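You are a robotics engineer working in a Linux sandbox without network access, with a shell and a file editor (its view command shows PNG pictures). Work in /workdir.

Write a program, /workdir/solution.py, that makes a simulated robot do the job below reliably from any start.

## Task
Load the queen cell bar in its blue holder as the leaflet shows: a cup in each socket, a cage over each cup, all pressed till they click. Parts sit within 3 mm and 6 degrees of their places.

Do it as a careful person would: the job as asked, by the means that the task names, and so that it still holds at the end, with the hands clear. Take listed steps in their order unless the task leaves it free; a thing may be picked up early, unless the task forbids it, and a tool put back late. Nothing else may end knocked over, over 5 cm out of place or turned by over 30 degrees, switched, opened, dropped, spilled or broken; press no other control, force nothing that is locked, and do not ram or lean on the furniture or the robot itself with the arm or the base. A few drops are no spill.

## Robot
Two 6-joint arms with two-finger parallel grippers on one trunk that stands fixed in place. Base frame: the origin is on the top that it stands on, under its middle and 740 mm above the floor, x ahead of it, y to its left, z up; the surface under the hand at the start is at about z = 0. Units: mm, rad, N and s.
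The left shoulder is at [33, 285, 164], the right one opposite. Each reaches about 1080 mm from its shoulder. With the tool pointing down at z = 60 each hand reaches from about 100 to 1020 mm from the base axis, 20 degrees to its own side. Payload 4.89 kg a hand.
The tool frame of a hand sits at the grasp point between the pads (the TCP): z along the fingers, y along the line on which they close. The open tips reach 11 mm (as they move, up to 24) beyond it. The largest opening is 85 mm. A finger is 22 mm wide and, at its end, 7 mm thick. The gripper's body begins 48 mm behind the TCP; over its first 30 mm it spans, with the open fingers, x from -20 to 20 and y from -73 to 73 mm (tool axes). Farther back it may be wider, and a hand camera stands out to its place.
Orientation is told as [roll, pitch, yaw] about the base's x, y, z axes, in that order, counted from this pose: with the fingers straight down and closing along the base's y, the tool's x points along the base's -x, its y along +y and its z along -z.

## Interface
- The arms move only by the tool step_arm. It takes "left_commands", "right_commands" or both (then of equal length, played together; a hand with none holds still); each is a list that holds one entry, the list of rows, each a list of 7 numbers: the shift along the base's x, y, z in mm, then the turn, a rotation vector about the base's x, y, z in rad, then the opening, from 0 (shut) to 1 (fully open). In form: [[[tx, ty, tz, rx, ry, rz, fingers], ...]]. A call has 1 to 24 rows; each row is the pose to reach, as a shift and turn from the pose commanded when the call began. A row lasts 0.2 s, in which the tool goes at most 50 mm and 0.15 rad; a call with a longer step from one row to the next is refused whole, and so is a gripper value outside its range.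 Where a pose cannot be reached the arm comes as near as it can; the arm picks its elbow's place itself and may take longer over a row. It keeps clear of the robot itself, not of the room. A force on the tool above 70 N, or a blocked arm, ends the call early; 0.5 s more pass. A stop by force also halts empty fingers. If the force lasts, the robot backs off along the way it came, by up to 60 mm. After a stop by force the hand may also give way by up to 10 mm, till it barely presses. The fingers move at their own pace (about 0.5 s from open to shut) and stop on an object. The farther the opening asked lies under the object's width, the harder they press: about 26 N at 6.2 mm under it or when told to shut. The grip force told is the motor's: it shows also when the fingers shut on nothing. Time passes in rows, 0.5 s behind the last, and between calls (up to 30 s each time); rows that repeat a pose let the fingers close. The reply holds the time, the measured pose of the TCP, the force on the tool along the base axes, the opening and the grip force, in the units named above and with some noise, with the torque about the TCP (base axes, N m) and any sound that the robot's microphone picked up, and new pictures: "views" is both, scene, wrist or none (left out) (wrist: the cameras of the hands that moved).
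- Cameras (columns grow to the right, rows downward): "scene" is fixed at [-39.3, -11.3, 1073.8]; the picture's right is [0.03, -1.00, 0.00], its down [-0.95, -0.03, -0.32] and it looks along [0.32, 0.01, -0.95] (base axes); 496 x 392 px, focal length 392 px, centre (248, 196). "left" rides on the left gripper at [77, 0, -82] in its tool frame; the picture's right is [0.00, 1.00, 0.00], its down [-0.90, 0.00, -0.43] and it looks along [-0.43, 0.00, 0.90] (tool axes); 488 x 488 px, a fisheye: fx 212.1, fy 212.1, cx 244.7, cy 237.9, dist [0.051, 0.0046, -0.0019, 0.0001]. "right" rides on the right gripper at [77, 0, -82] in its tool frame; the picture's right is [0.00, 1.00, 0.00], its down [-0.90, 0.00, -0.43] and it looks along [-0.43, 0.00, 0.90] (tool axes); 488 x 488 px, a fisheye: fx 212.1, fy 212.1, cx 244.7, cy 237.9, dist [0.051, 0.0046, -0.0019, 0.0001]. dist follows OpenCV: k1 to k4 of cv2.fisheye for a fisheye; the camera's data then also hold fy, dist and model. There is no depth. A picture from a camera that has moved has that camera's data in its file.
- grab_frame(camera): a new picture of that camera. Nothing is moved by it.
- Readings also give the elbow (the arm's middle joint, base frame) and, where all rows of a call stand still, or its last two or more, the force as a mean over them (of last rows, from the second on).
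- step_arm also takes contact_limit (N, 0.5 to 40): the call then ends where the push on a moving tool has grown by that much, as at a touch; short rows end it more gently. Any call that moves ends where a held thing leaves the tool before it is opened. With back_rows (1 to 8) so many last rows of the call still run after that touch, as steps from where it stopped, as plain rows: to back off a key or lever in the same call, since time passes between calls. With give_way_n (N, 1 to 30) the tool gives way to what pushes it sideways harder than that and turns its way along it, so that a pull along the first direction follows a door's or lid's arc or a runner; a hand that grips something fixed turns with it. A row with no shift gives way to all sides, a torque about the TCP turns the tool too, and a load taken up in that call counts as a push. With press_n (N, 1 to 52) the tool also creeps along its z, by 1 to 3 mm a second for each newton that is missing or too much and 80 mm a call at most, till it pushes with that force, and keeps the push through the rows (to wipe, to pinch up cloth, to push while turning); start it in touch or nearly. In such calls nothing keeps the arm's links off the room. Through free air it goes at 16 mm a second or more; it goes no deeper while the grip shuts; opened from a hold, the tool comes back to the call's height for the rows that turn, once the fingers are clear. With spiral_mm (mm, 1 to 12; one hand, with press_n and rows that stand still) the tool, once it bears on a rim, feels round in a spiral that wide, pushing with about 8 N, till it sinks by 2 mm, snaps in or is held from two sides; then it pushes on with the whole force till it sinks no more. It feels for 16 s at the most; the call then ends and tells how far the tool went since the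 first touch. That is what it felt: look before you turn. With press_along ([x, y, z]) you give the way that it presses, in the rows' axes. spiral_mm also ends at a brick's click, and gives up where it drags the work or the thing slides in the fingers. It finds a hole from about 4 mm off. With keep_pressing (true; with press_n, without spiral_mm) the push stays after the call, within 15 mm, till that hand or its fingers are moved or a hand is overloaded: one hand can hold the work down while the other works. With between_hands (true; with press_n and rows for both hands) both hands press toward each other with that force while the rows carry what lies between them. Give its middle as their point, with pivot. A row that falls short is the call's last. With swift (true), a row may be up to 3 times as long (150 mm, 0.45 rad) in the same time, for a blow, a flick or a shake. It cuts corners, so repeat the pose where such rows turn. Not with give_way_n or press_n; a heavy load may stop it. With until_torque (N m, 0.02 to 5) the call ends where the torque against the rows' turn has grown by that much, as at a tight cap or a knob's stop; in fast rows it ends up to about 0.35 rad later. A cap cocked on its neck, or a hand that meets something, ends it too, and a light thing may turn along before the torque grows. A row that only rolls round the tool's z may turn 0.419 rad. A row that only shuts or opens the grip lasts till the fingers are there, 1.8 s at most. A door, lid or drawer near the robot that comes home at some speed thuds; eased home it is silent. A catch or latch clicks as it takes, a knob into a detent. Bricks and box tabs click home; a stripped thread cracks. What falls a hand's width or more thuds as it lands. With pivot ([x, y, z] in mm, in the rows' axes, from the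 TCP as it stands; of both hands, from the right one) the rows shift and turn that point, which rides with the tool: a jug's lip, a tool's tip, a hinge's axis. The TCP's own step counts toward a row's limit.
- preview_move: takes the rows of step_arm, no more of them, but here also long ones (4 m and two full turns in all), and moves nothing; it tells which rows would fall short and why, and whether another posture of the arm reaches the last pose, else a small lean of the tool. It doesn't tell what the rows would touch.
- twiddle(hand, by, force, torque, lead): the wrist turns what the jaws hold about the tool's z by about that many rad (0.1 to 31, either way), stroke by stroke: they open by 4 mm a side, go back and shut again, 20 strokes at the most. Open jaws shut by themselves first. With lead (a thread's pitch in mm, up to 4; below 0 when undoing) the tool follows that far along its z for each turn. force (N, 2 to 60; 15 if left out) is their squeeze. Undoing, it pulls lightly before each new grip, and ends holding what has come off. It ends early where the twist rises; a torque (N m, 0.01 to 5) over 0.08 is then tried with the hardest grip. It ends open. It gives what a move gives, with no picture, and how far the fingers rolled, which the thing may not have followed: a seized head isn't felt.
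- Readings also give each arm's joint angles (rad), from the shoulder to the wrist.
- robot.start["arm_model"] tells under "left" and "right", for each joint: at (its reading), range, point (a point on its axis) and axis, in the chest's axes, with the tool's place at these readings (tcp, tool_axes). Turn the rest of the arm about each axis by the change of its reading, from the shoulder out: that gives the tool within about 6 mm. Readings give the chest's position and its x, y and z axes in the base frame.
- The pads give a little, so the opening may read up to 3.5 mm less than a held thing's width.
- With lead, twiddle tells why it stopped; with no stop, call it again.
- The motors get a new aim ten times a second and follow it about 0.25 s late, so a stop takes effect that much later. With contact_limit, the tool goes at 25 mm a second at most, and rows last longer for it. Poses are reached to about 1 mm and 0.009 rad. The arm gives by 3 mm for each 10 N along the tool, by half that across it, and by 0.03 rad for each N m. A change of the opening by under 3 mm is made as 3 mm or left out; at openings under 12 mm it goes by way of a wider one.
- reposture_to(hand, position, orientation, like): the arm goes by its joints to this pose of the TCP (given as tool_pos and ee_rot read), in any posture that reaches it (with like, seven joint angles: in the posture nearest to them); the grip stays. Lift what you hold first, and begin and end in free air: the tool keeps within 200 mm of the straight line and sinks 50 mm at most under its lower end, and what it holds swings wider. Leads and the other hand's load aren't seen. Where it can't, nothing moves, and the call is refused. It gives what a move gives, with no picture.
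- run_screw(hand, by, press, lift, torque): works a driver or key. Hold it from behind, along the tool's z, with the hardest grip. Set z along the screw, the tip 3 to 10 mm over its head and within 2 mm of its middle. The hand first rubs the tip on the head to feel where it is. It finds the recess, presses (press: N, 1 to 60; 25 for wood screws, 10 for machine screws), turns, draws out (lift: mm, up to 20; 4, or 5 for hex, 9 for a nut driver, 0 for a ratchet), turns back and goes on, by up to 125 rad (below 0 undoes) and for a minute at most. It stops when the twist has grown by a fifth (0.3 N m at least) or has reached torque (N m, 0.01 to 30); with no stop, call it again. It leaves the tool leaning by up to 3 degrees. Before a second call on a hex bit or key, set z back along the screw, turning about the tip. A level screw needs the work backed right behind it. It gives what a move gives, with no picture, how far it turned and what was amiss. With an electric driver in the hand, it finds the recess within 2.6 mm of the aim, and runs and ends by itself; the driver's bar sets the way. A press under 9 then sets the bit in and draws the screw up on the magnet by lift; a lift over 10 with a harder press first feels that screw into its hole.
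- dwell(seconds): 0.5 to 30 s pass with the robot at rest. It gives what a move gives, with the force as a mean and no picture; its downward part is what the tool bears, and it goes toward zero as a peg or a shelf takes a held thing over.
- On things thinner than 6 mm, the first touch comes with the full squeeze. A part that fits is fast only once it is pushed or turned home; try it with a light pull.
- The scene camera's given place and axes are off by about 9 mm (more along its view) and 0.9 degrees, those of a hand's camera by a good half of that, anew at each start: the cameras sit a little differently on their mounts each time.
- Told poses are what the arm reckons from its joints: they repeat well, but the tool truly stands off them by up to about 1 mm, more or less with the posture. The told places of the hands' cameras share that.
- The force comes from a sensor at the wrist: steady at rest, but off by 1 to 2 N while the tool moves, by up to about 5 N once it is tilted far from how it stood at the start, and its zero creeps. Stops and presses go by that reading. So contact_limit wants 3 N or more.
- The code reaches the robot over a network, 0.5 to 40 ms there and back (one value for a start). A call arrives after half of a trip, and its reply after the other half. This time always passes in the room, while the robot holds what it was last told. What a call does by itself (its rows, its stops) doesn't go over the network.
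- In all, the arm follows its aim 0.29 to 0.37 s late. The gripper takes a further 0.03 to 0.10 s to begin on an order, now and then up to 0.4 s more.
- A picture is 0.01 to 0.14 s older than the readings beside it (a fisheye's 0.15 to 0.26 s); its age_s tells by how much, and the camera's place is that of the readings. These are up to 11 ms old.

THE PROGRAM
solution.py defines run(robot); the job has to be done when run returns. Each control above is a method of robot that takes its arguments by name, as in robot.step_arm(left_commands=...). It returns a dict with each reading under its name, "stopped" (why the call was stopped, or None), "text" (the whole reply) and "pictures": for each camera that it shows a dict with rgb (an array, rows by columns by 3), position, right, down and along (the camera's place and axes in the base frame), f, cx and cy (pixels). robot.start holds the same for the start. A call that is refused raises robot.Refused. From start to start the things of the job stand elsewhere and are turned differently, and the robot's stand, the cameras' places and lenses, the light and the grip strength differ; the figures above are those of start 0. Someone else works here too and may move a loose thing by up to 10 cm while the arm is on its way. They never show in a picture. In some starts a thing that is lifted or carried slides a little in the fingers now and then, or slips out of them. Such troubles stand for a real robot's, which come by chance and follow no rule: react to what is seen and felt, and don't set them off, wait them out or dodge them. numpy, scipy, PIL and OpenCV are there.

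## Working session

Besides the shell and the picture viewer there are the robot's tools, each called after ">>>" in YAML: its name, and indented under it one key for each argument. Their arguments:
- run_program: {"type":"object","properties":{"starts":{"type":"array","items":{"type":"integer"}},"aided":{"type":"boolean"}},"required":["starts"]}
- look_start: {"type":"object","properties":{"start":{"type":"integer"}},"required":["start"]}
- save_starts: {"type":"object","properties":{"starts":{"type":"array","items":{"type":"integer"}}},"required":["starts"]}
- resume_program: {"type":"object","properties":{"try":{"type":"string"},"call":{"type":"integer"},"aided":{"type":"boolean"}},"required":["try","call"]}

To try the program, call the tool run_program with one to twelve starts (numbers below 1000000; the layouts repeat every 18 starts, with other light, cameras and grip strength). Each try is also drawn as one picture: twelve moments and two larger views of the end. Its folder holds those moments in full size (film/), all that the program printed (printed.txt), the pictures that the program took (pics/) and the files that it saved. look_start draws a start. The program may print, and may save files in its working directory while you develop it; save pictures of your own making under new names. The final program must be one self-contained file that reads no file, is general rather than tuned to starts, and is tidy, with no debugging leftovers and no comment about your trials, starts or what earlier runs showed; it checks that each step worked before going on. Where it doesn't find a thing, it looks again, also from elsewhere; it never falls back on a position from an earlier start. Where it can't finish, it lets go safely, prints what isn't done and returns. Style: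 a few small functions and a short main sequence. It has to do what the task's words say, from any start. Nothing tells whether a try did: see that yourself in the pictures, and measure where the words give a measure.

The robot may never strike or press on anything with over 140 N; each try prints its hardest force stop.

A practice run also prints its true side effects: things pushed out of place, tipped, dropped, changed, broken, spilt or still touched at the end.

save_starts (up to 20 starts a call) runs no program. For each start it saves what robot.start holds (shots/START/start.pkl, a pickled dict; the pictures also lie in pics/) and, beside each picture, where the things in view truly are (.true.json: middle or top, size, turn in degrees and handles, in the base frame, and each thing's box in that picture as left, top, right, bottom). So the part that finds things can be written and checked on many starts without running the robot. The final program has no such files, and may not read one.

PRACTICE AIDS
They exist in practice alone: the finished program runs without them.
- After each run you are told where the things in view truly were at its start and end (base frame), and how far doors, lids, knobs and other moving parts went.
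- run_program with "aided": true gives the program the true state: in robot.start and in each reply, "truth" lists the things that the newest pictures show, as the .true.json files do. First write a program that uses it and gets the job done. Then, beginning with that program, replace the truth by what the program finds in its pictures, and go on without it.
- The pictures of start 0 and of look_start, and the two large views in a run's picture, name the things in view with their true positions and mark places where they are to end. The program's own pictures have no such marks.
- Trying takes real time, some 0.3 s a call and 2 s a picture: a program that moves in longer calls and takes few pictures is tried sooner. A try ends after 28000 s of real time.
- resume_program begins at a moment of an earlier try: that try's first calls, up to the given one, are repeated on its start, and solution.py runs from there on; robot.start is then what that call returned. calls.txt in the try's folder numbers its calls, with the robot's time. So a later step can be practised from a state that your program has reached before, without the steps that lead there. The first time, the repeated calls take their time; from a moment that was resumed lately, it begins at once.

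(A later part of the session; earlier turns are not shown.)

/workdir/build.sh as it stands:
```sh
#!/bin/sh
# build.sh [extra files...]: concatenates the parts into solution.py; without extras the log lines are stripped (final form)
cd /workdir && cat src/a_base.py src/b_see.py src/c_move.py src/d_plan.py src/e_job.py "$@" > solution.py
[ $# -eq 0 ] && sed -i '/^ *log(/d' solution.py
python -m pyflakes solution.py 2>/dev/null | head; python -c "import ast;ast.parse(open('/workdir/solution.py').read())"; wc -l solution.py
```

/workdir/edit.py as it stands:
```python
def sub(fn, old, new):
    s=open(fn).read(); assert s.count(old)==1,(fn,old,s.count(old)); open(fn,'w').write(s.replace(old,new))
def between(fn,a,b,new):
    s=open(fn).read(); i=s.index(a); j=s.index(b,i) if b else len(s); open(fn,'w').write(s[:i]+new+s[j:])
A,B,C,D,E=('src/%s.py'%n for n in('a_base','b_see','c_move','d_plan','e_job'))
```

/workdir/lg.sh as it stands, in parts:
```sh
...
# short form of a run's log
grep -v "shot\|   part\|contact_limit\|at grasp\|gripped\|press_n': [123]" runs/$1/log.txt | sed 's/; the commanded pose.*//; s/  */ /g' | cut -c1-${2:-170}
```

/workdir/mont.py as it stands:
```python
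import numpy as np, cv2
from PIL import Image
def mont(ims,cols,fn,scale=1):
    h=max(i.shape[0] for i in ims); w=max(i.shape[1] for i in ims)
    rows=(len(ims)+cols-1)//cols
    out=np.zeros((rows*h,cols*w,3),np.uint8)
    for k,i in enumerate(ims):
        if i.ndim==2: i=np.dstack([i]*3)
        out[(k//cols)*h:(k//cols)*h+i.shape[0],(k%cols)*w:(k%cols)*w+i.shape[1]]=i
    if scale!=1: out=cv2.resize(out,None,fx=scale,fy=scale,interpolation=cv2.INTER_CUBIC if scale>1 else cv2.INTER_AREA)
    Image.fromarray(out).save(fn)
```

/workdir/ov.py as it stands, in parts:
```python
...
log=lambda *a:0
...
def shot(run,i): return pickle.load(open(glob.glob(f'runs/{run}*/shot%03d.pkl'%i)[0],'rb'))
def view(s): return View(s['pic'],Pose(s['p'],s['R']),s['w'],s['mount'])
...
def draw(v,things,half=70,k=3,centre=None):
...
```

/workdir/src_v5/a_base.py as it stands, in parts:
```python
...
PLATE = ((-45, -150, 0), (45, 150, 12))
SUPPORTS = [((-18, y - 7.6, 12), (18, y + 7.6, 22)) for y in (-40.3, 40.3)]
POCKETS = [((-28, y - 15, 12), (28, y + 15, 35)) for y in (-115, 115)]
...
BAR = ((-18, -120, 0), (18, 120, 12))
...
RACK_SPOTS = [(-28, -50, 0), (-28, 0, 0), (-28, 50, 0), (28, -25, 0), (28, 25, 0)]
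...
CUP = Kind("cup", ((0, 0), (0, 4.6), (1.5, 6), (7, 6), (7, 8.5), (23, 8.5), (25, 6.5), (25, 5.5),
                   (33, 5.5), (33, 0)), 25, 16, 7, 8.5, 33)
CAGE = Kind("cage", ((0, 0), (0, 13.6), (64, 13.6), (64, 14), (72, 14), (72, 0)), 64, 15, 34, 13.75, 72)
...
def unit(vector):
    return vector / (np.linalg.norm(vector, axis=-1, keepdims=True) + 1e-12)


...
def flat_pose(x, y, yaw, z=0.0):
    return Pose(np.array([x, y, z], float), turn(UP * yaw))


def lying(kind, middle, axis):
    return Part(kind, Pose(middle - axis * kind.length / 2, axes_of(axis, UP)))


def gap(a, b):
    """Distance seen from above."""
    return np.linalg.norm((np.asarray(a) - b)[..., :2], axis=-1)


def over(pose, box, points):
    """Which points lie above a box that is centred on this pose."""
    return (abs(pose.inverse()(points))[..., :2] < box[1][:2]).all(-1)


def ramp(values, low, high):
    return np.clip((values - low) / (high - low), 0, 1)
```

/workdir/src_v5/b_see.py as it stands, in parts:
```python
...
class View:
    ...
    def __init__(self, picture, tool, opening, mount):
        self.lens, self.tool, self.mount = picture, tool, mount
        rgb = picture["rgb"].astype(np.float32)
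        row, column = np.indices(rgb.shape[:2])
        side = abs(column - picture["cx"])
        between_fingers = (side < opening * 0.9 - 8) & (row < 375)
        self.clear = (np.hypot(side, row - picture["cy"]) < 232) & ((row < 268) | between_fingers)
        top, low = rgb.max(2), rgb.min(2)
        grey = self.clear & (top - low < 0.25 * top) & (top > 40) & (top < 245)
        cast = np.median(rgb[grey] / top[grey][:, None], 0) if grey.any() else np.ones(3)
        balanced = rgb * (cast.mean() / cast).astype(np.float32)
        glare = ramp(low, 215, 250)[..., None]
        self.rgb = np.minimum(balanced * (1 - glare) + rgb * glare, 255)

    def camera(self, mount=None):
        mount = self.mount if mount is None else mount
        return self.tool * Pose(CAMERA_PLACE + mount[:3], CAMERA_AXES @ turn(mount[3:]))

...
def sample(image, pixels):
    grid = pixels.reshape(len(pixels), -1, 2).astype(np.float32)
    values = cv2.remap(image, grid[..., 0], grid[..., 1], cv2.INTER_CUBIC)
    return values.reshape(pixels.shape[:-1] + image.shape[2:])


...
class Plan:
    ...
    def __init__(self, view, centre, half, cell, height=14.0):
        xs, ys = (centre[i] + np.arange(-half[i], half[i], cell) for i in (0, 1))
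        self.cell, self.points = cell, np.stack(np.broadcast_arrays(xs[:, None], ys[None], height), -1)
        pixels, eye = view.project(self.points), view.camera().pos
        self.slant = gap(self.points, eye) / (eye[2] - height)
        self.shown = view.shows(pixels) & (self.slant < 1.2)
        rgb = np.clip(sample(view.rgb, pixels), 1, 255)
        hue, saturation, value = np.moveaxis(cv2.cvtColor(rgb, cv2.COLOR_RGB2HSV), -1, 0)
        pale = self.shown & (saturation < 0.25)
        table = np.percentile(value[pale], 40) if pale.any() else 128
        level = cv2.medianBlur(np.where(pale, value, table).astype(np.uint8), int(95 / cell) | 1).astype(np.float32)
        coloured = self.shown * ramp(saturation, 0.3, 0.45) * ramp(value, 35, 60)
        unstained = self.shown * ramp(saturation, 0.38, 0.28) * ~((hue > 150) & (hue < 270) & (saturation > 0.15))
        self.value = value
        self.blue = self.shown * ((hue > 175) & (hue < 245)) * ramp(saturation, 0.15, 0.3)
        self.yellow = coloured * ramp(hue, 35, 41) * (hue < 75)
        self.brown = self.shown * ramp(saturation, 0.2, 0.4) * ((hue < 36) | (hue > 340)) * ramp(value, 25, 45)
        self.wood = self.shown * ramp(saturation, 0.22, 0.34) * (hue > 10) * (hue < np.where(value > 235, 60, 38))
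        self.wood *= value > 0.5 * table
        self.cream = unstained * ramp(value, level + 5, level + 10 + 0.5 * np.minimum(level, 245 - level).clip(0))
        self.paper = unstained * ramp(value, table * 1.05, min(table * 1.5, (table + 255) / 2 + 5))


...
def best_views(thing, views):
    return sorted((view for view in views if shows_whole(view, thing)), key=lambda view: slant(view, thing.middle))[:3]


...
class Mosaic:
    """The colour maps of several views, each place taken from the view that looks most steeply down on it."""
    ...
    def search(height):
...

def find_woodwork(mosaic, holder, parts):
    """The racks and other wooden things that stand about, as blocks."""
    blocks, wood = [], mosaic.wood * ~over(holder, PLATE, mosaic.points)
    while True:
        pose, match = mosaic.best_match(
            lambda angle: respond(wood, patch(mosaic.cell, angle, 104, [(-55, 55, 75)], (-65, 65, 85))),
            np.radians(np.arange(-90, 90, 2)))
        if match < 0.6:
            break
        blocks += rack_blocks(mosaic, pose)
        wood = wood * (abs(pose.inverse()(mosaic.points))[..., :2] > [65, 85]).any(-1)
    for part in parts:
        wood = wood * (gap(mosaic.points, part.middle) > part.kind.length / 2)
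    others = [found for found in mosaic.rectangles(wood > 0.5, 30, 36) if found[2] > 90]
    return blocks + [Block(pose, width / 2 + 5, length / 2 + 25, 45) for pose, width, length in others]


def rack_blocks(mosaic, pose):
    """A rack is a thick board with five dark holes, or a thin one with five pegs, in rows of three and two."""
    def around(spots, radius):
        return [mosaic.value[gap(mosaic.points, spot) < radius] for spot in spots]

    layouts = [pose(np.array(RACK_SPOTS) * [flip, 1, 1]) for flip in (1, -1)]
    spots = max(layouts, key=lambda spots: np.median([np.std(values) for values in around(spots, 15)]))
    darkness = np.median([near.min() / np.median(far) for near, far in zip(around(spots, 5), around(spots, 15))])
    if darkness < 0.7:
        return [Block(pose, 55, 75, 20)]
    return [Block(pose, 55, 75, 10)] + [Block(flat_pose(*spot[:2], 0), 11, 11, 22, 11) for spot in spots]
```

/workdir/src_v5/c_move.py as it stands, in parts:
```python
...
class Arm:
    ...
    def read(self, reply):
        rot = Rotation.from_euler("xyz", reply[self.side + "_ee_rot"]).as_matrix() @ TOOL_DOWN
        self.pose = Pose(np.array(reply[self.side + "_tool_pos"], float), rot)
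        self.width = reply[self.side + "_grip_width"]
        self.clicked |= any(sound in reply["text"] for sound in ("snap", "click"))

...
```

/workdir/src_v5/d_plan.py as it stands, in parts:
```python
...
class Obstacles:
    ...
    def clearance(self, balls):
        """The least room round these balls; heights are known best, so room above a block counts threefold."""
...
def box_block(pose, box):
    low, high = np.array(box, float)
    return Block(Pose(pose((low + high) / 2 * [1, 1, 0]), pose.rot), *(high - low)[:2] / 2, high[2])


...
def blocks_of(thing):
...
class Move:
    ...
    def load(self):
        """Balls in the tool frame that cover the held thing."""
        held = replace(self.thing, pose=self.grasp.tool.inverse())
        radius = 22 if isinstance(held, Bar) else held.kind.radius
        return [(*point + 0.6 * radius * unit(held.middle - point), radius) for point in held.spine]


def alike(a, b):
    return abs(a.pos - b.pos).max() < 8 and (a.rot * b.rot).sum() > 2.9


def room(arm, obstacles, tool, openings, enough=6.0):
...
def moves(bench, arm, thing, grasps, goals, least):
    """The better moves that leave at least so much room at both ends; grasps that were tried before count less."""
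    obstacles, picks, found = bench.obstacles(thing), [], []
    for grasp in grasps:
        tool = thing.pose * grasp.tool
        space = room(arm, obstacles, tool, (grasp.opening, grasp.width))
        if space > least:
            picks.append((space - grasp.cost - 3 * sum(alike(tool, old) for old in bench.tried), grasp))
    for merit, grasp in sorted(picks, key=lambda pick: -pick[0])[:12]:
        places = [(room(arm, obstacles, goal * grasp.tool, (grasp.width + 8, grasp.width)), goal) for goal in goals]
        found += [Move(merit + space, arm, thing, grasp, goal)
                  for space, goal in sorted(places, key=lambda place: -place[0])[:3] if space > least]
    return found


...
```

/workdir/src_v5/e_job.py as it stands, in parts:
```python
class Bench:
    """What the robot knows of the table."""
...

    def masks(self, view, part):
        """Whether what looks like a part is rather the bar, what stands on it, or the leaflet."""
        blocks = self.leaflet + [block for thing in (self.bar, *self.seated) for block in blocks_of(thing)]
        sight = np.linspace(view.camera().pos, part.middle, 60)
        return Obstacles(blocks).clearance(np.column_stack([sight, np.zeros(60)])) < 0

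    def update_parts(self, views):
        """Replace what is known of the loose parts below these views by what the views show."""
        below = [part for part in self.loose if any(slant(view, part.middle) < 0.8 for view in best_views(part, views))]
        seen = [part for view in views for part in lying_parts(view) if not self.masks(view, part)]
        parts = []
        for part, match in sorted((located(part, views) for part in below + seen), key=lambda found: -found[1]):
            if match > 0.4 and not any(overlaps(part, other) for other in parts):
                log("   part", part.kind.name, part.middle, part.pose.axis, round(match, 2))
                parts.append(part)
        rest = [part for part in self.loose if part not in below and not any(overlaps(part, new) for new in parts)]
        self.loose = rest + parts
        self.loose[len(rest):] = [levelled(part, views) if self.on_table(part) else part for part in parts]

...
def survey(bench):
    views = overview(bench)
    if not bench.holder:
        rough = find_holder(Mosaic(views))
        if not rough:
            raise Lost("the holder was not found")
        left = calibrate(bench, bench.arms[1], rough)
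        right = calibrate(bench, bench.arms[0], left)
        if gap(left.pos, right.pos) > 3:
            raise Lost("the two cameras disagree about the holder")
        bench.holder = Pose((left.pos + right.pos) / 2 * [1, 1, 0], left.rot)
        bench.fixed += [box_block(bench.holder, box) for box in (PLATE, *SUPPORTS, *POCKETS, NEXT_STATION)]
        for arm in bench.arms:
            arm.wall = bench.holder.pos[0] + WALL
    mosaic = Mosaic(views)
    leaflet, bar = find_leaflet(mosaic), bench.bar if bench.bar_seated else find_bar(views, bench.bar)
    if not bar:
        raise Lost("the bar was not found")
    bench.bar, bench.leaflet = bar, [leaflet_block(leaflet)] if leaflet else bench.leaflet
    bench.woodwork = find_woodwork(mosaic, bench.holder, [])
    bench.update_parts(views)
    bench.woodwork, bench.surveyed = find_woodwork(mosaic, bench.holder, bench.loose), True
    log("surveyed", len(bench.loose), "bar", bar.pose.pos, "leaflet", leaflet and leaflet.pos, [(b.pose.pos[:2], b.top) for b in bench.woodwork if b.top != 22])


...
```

```bash
cd /workdir && cat > t_f.py <<'EOF'
import sys
exec(open('ov.py').read().split("if __name__")[0])
ims=[]
for run,first,mid in (('025_start229',22,(150.4,122,8.5)),('025_start230',0,(136.8,166.1,12.6)),('025_start229',38,(332,5,20)),('025_start229',22,(312.7,590.7,16))):
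    L=open(f'runs/{run}/log.txt').read().split('\n')
    S=[shot(run,i) for i in range(first,first+8)]
    for s in S: s['mount']=np.array(re.findall(r'\[(.*?)\]',[l for l in L if l.startswith('calibrated '+s['side'])][0])[1].split(),float)
    vs=[view(s) for s in S]
    for l in L:
        if l.startswith('   part'):
            a,b=[np.array(x.split(),float) for x in re.findall(r'\[(.*?)\]',l)]
            if gap(a,mid)<1.5: p=lying(CUP if 'cup' in l else CAGE,a,unit(b)); print(l); break
    bv=best_views(p,vs); print(len(bv))
    ims+=[draw(v,[p],half=40,k=4) for v in bv[:2]]
mont(ims,4,'v/a.png')
EOF
python t_f.py; grep -v "preview\|shot \|top \|down \|press_n\|at grasp" runs/025_start229/log.txt | sed 's/  */ /g; s/; the commanded pose.*//' | cut -c1-150 | grep -v "contact_limit" | grep -v "^ part" | sed -n 3,26p
```

```text
   part cup [150.76 121.52   8.99] [-0.14 -0.99 -0.08] 0.62
3
   part cup [136.77 166.11  12.62] [-0.14  0.99 -0.02] 0.57
3
   part cage [332.13   5.01  20.32] [-0.98  0.21  0.01] 0.45
3
   part cup [312.69 590.66  16.04] [-0.95 -0.31  0.1 ] 0.58
1
bar [168.95 140.07 0.9 ] [ 0.41 0.91 -0. ] 0.9275123558484349
surveyed 12 bar [168.95 140.07 0. ] leaflet [454. 4. 0.] [(array([ 290., -176.]), 10), (array([384., 356.]), 20), (array([ 524., -550.]), 10), (array(
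FALSE cup [150.74 121.41 8.5 ] shots 0
FALSE cup [312.69 590.66 16.04] shots 0
move left 4.4 [267.06 180.38 21.25] tool [ 0.01 -0.02 -1. ] [-0.74 -0.67 0. ] to [204.29 1.75 9.5 ] [ 0. 0. -1.] 46
SETBACK on a closer look there is no room for the fingers
move left 8.9 [287.34 157.24 21.2 ] tool [-0.44 0.52 -0.73] [-0.48 0.56 0.68] to [204.29 1.75 9.5 ] [-0.58 0.33 -0.74] 24.0
move left 8.4 [287.38 157.44 21.72] tool [-0.42 0.48 -0.77] [-0.51 0.58 0.64] to [204.29 1.75 9.5 ] [-0.58 0.33 -0.74] 24.0
 gripped 17.3
move left 0.2 [272.13 179.56 15.39] tool [ 0.15 -0.22 -0.96] [ 0.55 -0.8 0.27] to [221.5 70. 9.5] [-0.37 0. -0.93] 24.0
SETBACK a cup is not where it was
bar [169.04 139.72 2.12] [ 0.41 0.91 -0.01] 0.9516129032258065
surveyed 12 bar [169.04 139.72 0. ] leaflet [456. 4. 0.] [(array([384., 358.]), 20), (array([ 290., -174.]), 10), (array([ 582., -560.]), 10)]
FALSE cup [312.69 590.66 16.04] shots 22
FALSE cup [150.41 121.99 8.5 ] shots 22
move left 10.8 [169.04 139.72 12. ] tool [ 0. 0. -1.] [-0.41 -0.91 0. ] to [290.01 89.84 22. ] [-0. -0. -1.] 54
bar [168.9 140.05 0.61] [0.41 0.91 0. ] 0.9980806142034548
move left 11.0 [168.9 140.05 12. ] tool [ 0.11 0.24 -0.97] [-0.4 -0.88 -0.26] to [290.01 89.84 22. ] [ 0. -0.26 -0.97] 54
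 gripped 36.0
bar [289.98 89.31 22.9 ] [ 0. -1. 0.] 0.9890350877192983
DONE the bar
move left 10.1 [189.16 9.25 8.5 ] tool [ 0.55 -0.33 -0.77] [-0.66 0.39 -0.64] to [290.05 -0.16 38.01] [-0.38 0.66 -0.64] 31.0
move left 10.1 [189.35 9.87 8.5 ] tool [ 0.55 -0.33 -0.77] [-0.66 0.39 -0.64] to [290.05 -0.16 38.01] [-0.38 0.66 -0.64] 31.0
 gripped 16.8
```

View /workdir/v/a.png

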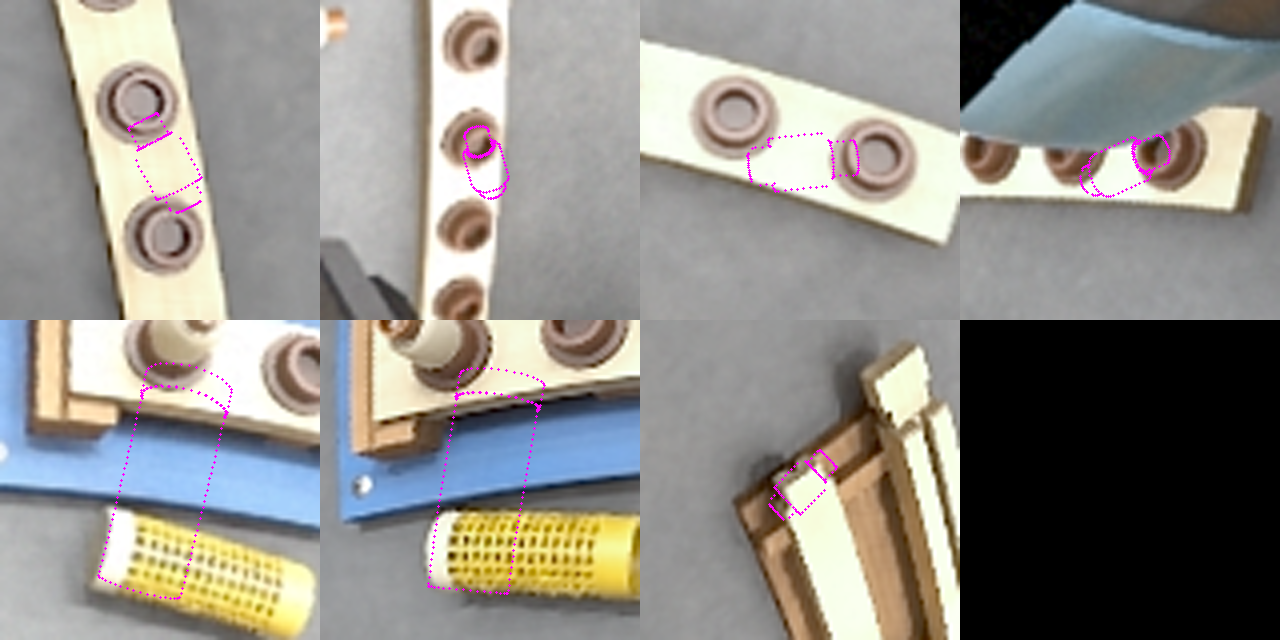

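```bash
cd /workdir && cat > t_pm.py <<'EOF'
import sys,glob,pickle,re,numpy as np
rows=[]
for run in sorted(glob.glob('runs/02[0-5]_*')):
    if run.startswith(('runs/022_start208','runs/023')): continue
    cur=[];T=None;fresh=True
    for l in open(run+'/log.txt'):
        if l.startswith('  shot'):
            if not fresh: cur=[]; fresh=True
            cur.append(int(l.split()[1])); T=None
        elif l.startswith('   part'):
            fresh=False
            if T is None:
                ids=cur[:8] if len(cur)>=16 else cur[-8:]
                T=[t for i in ids for t in pickle.load(open(run+'/shot%03d.pkl'%i,'rb'))['truth'] or []]
            a,b=[np.array(x.split(),float) for x in re.findall(r'\[(.*?)\]',l)]
            k=l.split()[1]; m=float(l.split()[-1])
            d=min([np.linalg.norm(a-t['centre']) for t in T if t['name'].endswith(k)] or [99])
            rows.append((k,len(cur)>2,m,d,run[5:],cur[-1],a))
for k in ('cup','cage'):
  for survey in (True,False):
    R=[r for r in rows if r[0]==k and r[1]==survey]
    good=np.array([r[2] for r in R if r[3]<6]); bad=[r for r in R if r[3]>=6]
    print(k,'survey' if survey else 'close',len(good),'good lowest',np.sort(good)[:14],'pct1,5',np.percentile(good,[1,5]))
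    print('   bad',sorted([(r[2],round(r[3])) for r in bad])[::-1][:30])
EOF
python t_pm.py
```

```text
cup survey 402 good lowest [0.55 0.57 0.66 0.69 0.69 0.69 0.71 0.71 0.72 0.72 0.72 0.72 0.74 0.74] pct1,5 [0.69 0.76]
   bad [(0.74, 8), (0.71, 369), (0.68, 9), (0.66, 207), (0.64, 408), (0.63, 117), (0.62, 376), (0.62, 132), (0.61, 133), (0.6, 258), (0.6, 83), (0.58, 211), (0.57, 155), (0.52, 83)]
cup close 640 good lowest [0.45 0.53 0.55 0.7  0.7  0.7  0.71 0.74 0.76 0.76 0.77 0.77 0.77 0.78] pct1,5 [0.7217 0.8   ]
   bad [(0.94, 13), (0.8, 6), (0.62, 117), (0.61, 6), (0.57, 206), (0.56, 144), (0.53, 118), (0.48, 92), (0.47, 119), (0.45, 28), (0.42, 154), (0.42, 28)]
cage survey 582 good lowest [0.59 0.64 0.74 0.75 0.75 0.75 0.76 0.77 0.78 0.78 0.78 0.78 0.79 0.79] pct1,5 [0.7581 0.82  ]
   bad [(0.78, 8), (0.65, 6), (0.47, 16), (0.45, 31)]
cage close 641 good lowest [0.51 0.52 0.57 0.66 0.68 0.7  0.75 0.76 0.77 0.78 0.78 0.79 0.8  0.8 ] pct1,5 [0.754 0.84 ]
   bad [(0.79, 8), (0.78, 8), (0.76, 11), (0.74, 8), (0.71, 7), (0.66, 13), (0.66, 9), (0.66, 8), (0.66, 7), (0.65, 13), (0.65, 9), (0.63, 6), (0.59, 8), (0.56, 8), (0.55, 7), (0.51, 31), (0.51, 28), (0.48, 25)]
```

```bash
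cd /workdir && python - <<'EOF'
exec(open('edit.py').read())
sub(B,'''        self.rgb = np.minimum(balanced * (1 - glare) + rgb * glare, 255)
''','''        self.rgb = np.minimum(balanced * (1 - glare) + rgb * glare, 255)
        self.overexposed = ramp(top, 240, 252)
''')
sub(B,'''        self.wood = self.shown * ramp(saturation, 0.22, 0.34) * (hue > 10) * (hue < np.where(value > 235, 60, 38))
''','''        faded = sample(view.overexposed, pixels)
        self.wood = self.shown * ramp(saturation + 0.14 * faded, 0.22, 0.34) * (hue > 10) * (hue < 38 + 80 * faded)
''')
sub(B,'''def find_woodwork(mosaic, holder, parts):
    """The racks and other wooden things that stand about, as blocks."""
    blocks, wood = [], mosaic.wood * ~over(holder, PLATE, mosaic.points)
''','''def find_woodwork(mosaic, holder, bar, parts):
    """The racks and other wooden things that stand about, as blocks."""
    blocks, wood = [], mosaic.wood * ~over(holder, PLATE, mosaic.points) * ~over(bar.pose, BAR, mosaic.points)
''')
sub(E,'find_woodwork(mosaic, bench.holder, [])','find_woodwork(mosaic, bench.holder, bar, [])')
sub(E,'find_woodwork(mosaic, bench.holder, bench.loose)','find_woodwork(mosaic, bench.holder, bar, bench.loose)')
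between(E,'    def masks(','    def update_parts(','''    def masks(self, part, eye):
        """Whether what looks like a part from there is rather the bar, what stands on it, or the leaflet."""
        blocks = self.leaflet + [block for thing in (self.bar, *self.seated) for block in blocks_of(thing)]
        return Obstacles(blocks).clearance(np.linspace([*eye, 0], [*part.middle, 3], 60)) < 0

''')
sub(E,'if not self.masks(view, part)]','if not self.masks(part, view.camera().pos)]')
sub(E,'if match > 0.4 and not any(','if match > 0.5 and not self.masks(part, part.middle) and not any(')
sub(D,'''        space = room(arm, obstacles, tool, (grasp.opening, grasp.width))
        if space > least:
            picks.append((space - grasp.cost - 3 * sum(alike(tool, old) for old in bench.tried), grasp))
''','''        space = room(arm, obstacles, tool, (grasp.opening, grasp.width))
        if space > least:
            space -= 4.5 * sum(alike(tool, old) for old in bench.tried)
        if space > least:
            picks.append((space - grasp.cost, grasp))
''')
EOF
cat > t_w2.py <<'EOF'
import sys
exec(open('ov.py').read().split("if __name__")[0])
exec(open('src/e_job.py').read())
from multiprocessing import Pool
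def one(run):
    try: S=[pickle.load(open(f'{run}/shot%03d.pkl'%i,'rb')) for i in range(8)]
    except Exception: return []
    L=open(run+'/log.txt').read().split('\n')
    try:
        for s in S: s['mount']=np.array(re.findall(r'\[(.*?)\]',[l for l in L if l.startswith('calibrated '+s['side'])][0])[1].split(),float)
    except Exception: return []
    holder=flat_pose(*np.array(re.findall(r'\[(.*?)\]',[l for l in L if l.startswith('calibrated right')][0])[0].split(),float)[:2],0)
    vs=[view(s) for s in S]; out=[]
    b=Bench.__new__(Bench); b.fixed=[box_block(holder, box) for box in (PLATE, *SUPPORTS, *POCKETS)]; b.holder=holder
    b.leaflet,b.woodwork,b.loose,b.seated,b.bar,b.bar_seated=[],[],[],[],None,False
    globals()['overview']=lambda b:vs
    survey(b)
    T={t['name']:t for s in S for t in s['truth'] or [] if 'rack' in t['name']}
    blocks=[k for k in b.woodwork if k.top!=22]
    for n,t in T.items():
        k=min(blocks,key=lambda k:gap(k.pose.pos,t['centre'])); d=gap(k.pose.pos,t['centre'])
        dy=(np.degrees(np.arctan2(k.pose.rot[1,1],k.pose.rot[0,1]))-t['yaw']+90)%180-90
        if d>4 or abs(dy)>3 or k.top!=(10 if 'cage' in n else 20): out.append((run[5:],n,round(d),round(dy),k.top))
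    for k in blocks:
        if abs(k.pose.pos[1]-holder.pos[1])<480 and k.pose.pos[0]<holder.pos[0]+200 and all(gap(k.pose.pos,t['centre'])>30 for t in T.values()): out.append((run[5:],'extra',k.pose.pos,k.top))
    T={(t["name"], tuple(t["centre"])): t for s in S for t in s["truth"] or [] if t["name"] in ("roller cage", "queen cell cup")}.values()
    for t in T:
        if not any(p.kind.name in t["name"] and np.linalg.norm(p.middle - t["centre"]) < 6 for p in b.loose): out.append((run[5:],'MISSED',t['name'],t['centre']))
    for p in b.loose:
        if not any(p.kind.name in t["name"] and np.linalg.norm(p.middle - t["centre"]) < 6 for t in T): out.append((run[5:],'FALSE',p.kind.name,p.middle))
    return out
if __name__=='__main__':
    runs=[r for r in sorted(glob.glob('runs/02[0-9]_*')+glob.glob('runs/03*')) if r!='runs/022_start208' and 'runs/024' not in r and re.search(sys.argv[1] if sys.argv[1:] else '',r)]
    with Pool(2) as p:
        for R in p.imap(one,runs):
            for r in R: print(*r,flush=True)
    print(len(runs))
EOF
timeout 570 python t_w2.py '02[2-5]'
```

```text
022_start200 MISSED roller cage [373.0, 113.0, 26.0]
022_start200 FALSE cage [372.31 112.    17.46]
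022_start207 MISSED queen cell cup [124.0, 112.0, 9.0]
022_start207 FALSE cup [125.78 105.36   8.5 ]
023_start208 FALSE cup [315.15 585.41  22.39]
023_start212 cage rack 1 0 20
025_start229 MISSED roller cage [348.0, -170.0, 24.0]
025_start229 FALSE cup [312.3  590.29  20.01]
025_start229 FALSE cage [ 355.57 -174.2    13.75]
025_start232 cage rack 2 -1 20
24
```

```bash
cd /workdir && cat > t_r.py <<'EOF'
import sys
exec(open('ov.py').read().split("if __name__")[0])
from multiprocessing import Pool
def one(run):
    try: S=[pickle.load(open(f'{run}/shot%03d.pkl'%i,'rb')) for i in range(8)]
    except Exception: return []
    L=open(run+'/log.txt').read().split('\n')
    try:
        for s in S: s['mount']=np.array(re.findall(r'\[(.*?)\]',[l for l in L if l.startswith('calibrated '+s['side'])][0])[1].split(),float)
    except Exception: return []
    vs=[view(s) for s in S]; out=[]; mosaic=Mosaic(vs)
    T={t['name']:t for s in S for t in s['truth'] or [] if 'rack' in t['name']}
    for n,t in T.items():
        pose=flat_pose(*t['centre'][:2],np.radians(t['yaw']+90))
        def around(spots, radius):
            return [mosaic.value[gap(mosaic.points, spot) < radius] for spot in spots]
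        layouts = [pose(np.array(RACK_SPOTS) * [flip, 1, 1]) for flip in (1, -1)]
        spots = max(layouts, key=lambda spots: np.median([np.std(values) for values in around(spots, 15)]))
        d=np.sort([near.min() / np.median(far) for near, far in zip(around(spots, 5), around(spots, 15))])
        e=np.sort([np.percentile(near,30) / np.median(far) for near, far in zip(around(spots, 6), around(spots, 17))])
        out.append((n[:4],run[5:],d,e))
    return out
if __name__=='__main__':
    with Pool(2) as p: R=sum(p.map(one,[r for r in sorted(glob.glob('runs/02[0-5]_*')) if r!='runs/022_start208' and 'runs/024' not in r]),[])
    for key in (2,3):
        for r in sorted([r for r in R if r[0]=='cage'],key=lambda r:r[key][2])[:4]+sorted([r for r in R if r[0]=='cup '],key=lambda r:r[key][2])[-4:]: print(*r)
        print()
EOF
python t_r.py
```

```text
cage 023_start213 [0.26 0.44 0.61 1.08 1.09] [0.72 0.81 1.   1.12 1.13]
cage 021_start142 [0.56 0.63 0.64 0.99 1.11] [0.84 0.87 0.99 1.06 1.14]
cage 021_start127 [0.39 0.54 0.64 0.78 1.03] [0.67 0.92 0.98 1.07 1.13]
cage 022_start205 [0.35 0.42 0.66 0.76 1.05] [0.69 0.75 0.88 0.97 1.08]
cup  020_start123 [0.3  0.42 0.52 0.55 0.55] [0.47 0.47 0.53 0.6  0.61]
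cup  025_start226 [0.5  0.51 0.52 0.54 0.55] [0.52 0.54 0.54 0.57 0.59]
cup  025_start232 [0.49 0.5  0.53 0.53 0.6 ] [0.51 0.53 0.54 0.54 0.62]
cup  022_start202 [0.41 0.5  0.55 0.56 0.57] [0.5  0.55 0.57 0.6  0.69]

cage 022_start205 [0.35 0.42 0.66 0.76 1.05] [0.69 0.75 0.88 0.97 1.08]
cage 020_start123 [0.45 0.57 0.67 1.04 1.07] [0.68 0.84 0.94 1.09 1.13]
cage 021_start133 [0.35 0.65 0.81 0.98 1.04] [0.72 0.82 0.96 1.09 1.11]
cage 023_start212 [0.63 0.73 0.73 1.03 1.06] [0.91 0.93 0.97 1.09 1.12]
cup  022_start200 [0.4  0.44 0.51 0.53 0.58] [0.54 0.54 0.56 0.6  0.61]
cup  023_start212 [0.41 0.43 0.45 0.49 0.52] [0.52 0.56 0.57 0.57 0.7 ]
cup  022_start202 [0.41 0.5  0.55 0.56 0.57] [0.5  0.55 0.57 0.6  0.69]
cup  022_start207 [0.44 0.45 0.45 0.5  0.57] [0.5  0.56 0.58 0.59 0.67]
```

```bash
cd /workdir && python - <<'EOF'
exec(open('edit.py').read())
sub(B,'''    darkness = np.median([near.min() / np.median(far) for near, far in zip(around(spots, 5), around(spots, 15))])
    if darkness < 0.7:
''','''    shades = [np.percentile(near, 30) / np.median(far) for near, far in zip(around(spots, 6), around(spots, 17))]
    if np.median(shades) < 0.75:
''')
EOF
./build.sh src/dev.py; (python sim.py 1 2>&1 | tail -22 | cut -c1-140)
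```

```text
1392 solution.py
0 ok cu12 | | | cu11 | cu7 | cu6 | | | | | ca8 | 14s []
1 ok cu10 | | | | | cu10 | | ca11 | ca10 | ca10 | ca7 | 20s []
2 ok ca11 | | | | | cu9 | | | | ca12 | ca7 | 8s []
3 ok cu7 | | | | | | | | | ca12 | ca10 | 7s []
4 ok ca12 | | | | | cu10 | | | | | ca12 | 6s []
5 ok cu12 | | | | cu10 | cu10 | | | ca12 | ca12 | ca11 | 10s []
6 ok ca12 | | | | cu11 | cu9 | | | | ca10 | ca9 | 11s []
7 incomplete
8 ok | | | | | | | | | | ca11 | 7s []
9 ok ca11 ca10 | | cu11 | cu11 | cu10 | cu3 | | | | | ca11 | 18s []
10 ok cu12 | | | cu11 | cu10 | cu7 | ca11 | | ca9 | ca11 | ca7 | 24s []
11 incomplete
12 ok ca12 ca12 | | | | cu11 | cu10 | | | | | ca12 | 14s []
13 ok ca12 cu4 | | cu9 | cu7 | cu5 | cu4 | | | ca12 | ca12 | ca11 | 25s []
14 ok cu8 | | | cu11 | cu10 | cu8 | | | ca11 | ca11 | | 19s []
15 ok ca12 cu11 cu7 | | | | cu11 | cu10 | | | | ca12 | ca11 | 18s []
16 ok | | | | cu11 | cu10 | | ca12 | ca12 | ca11 | ca8 | 19s []
17 ok ca12 cu3 | | | | cu11 | cu10 | | | | ca10 | ca10 | 15s []
```

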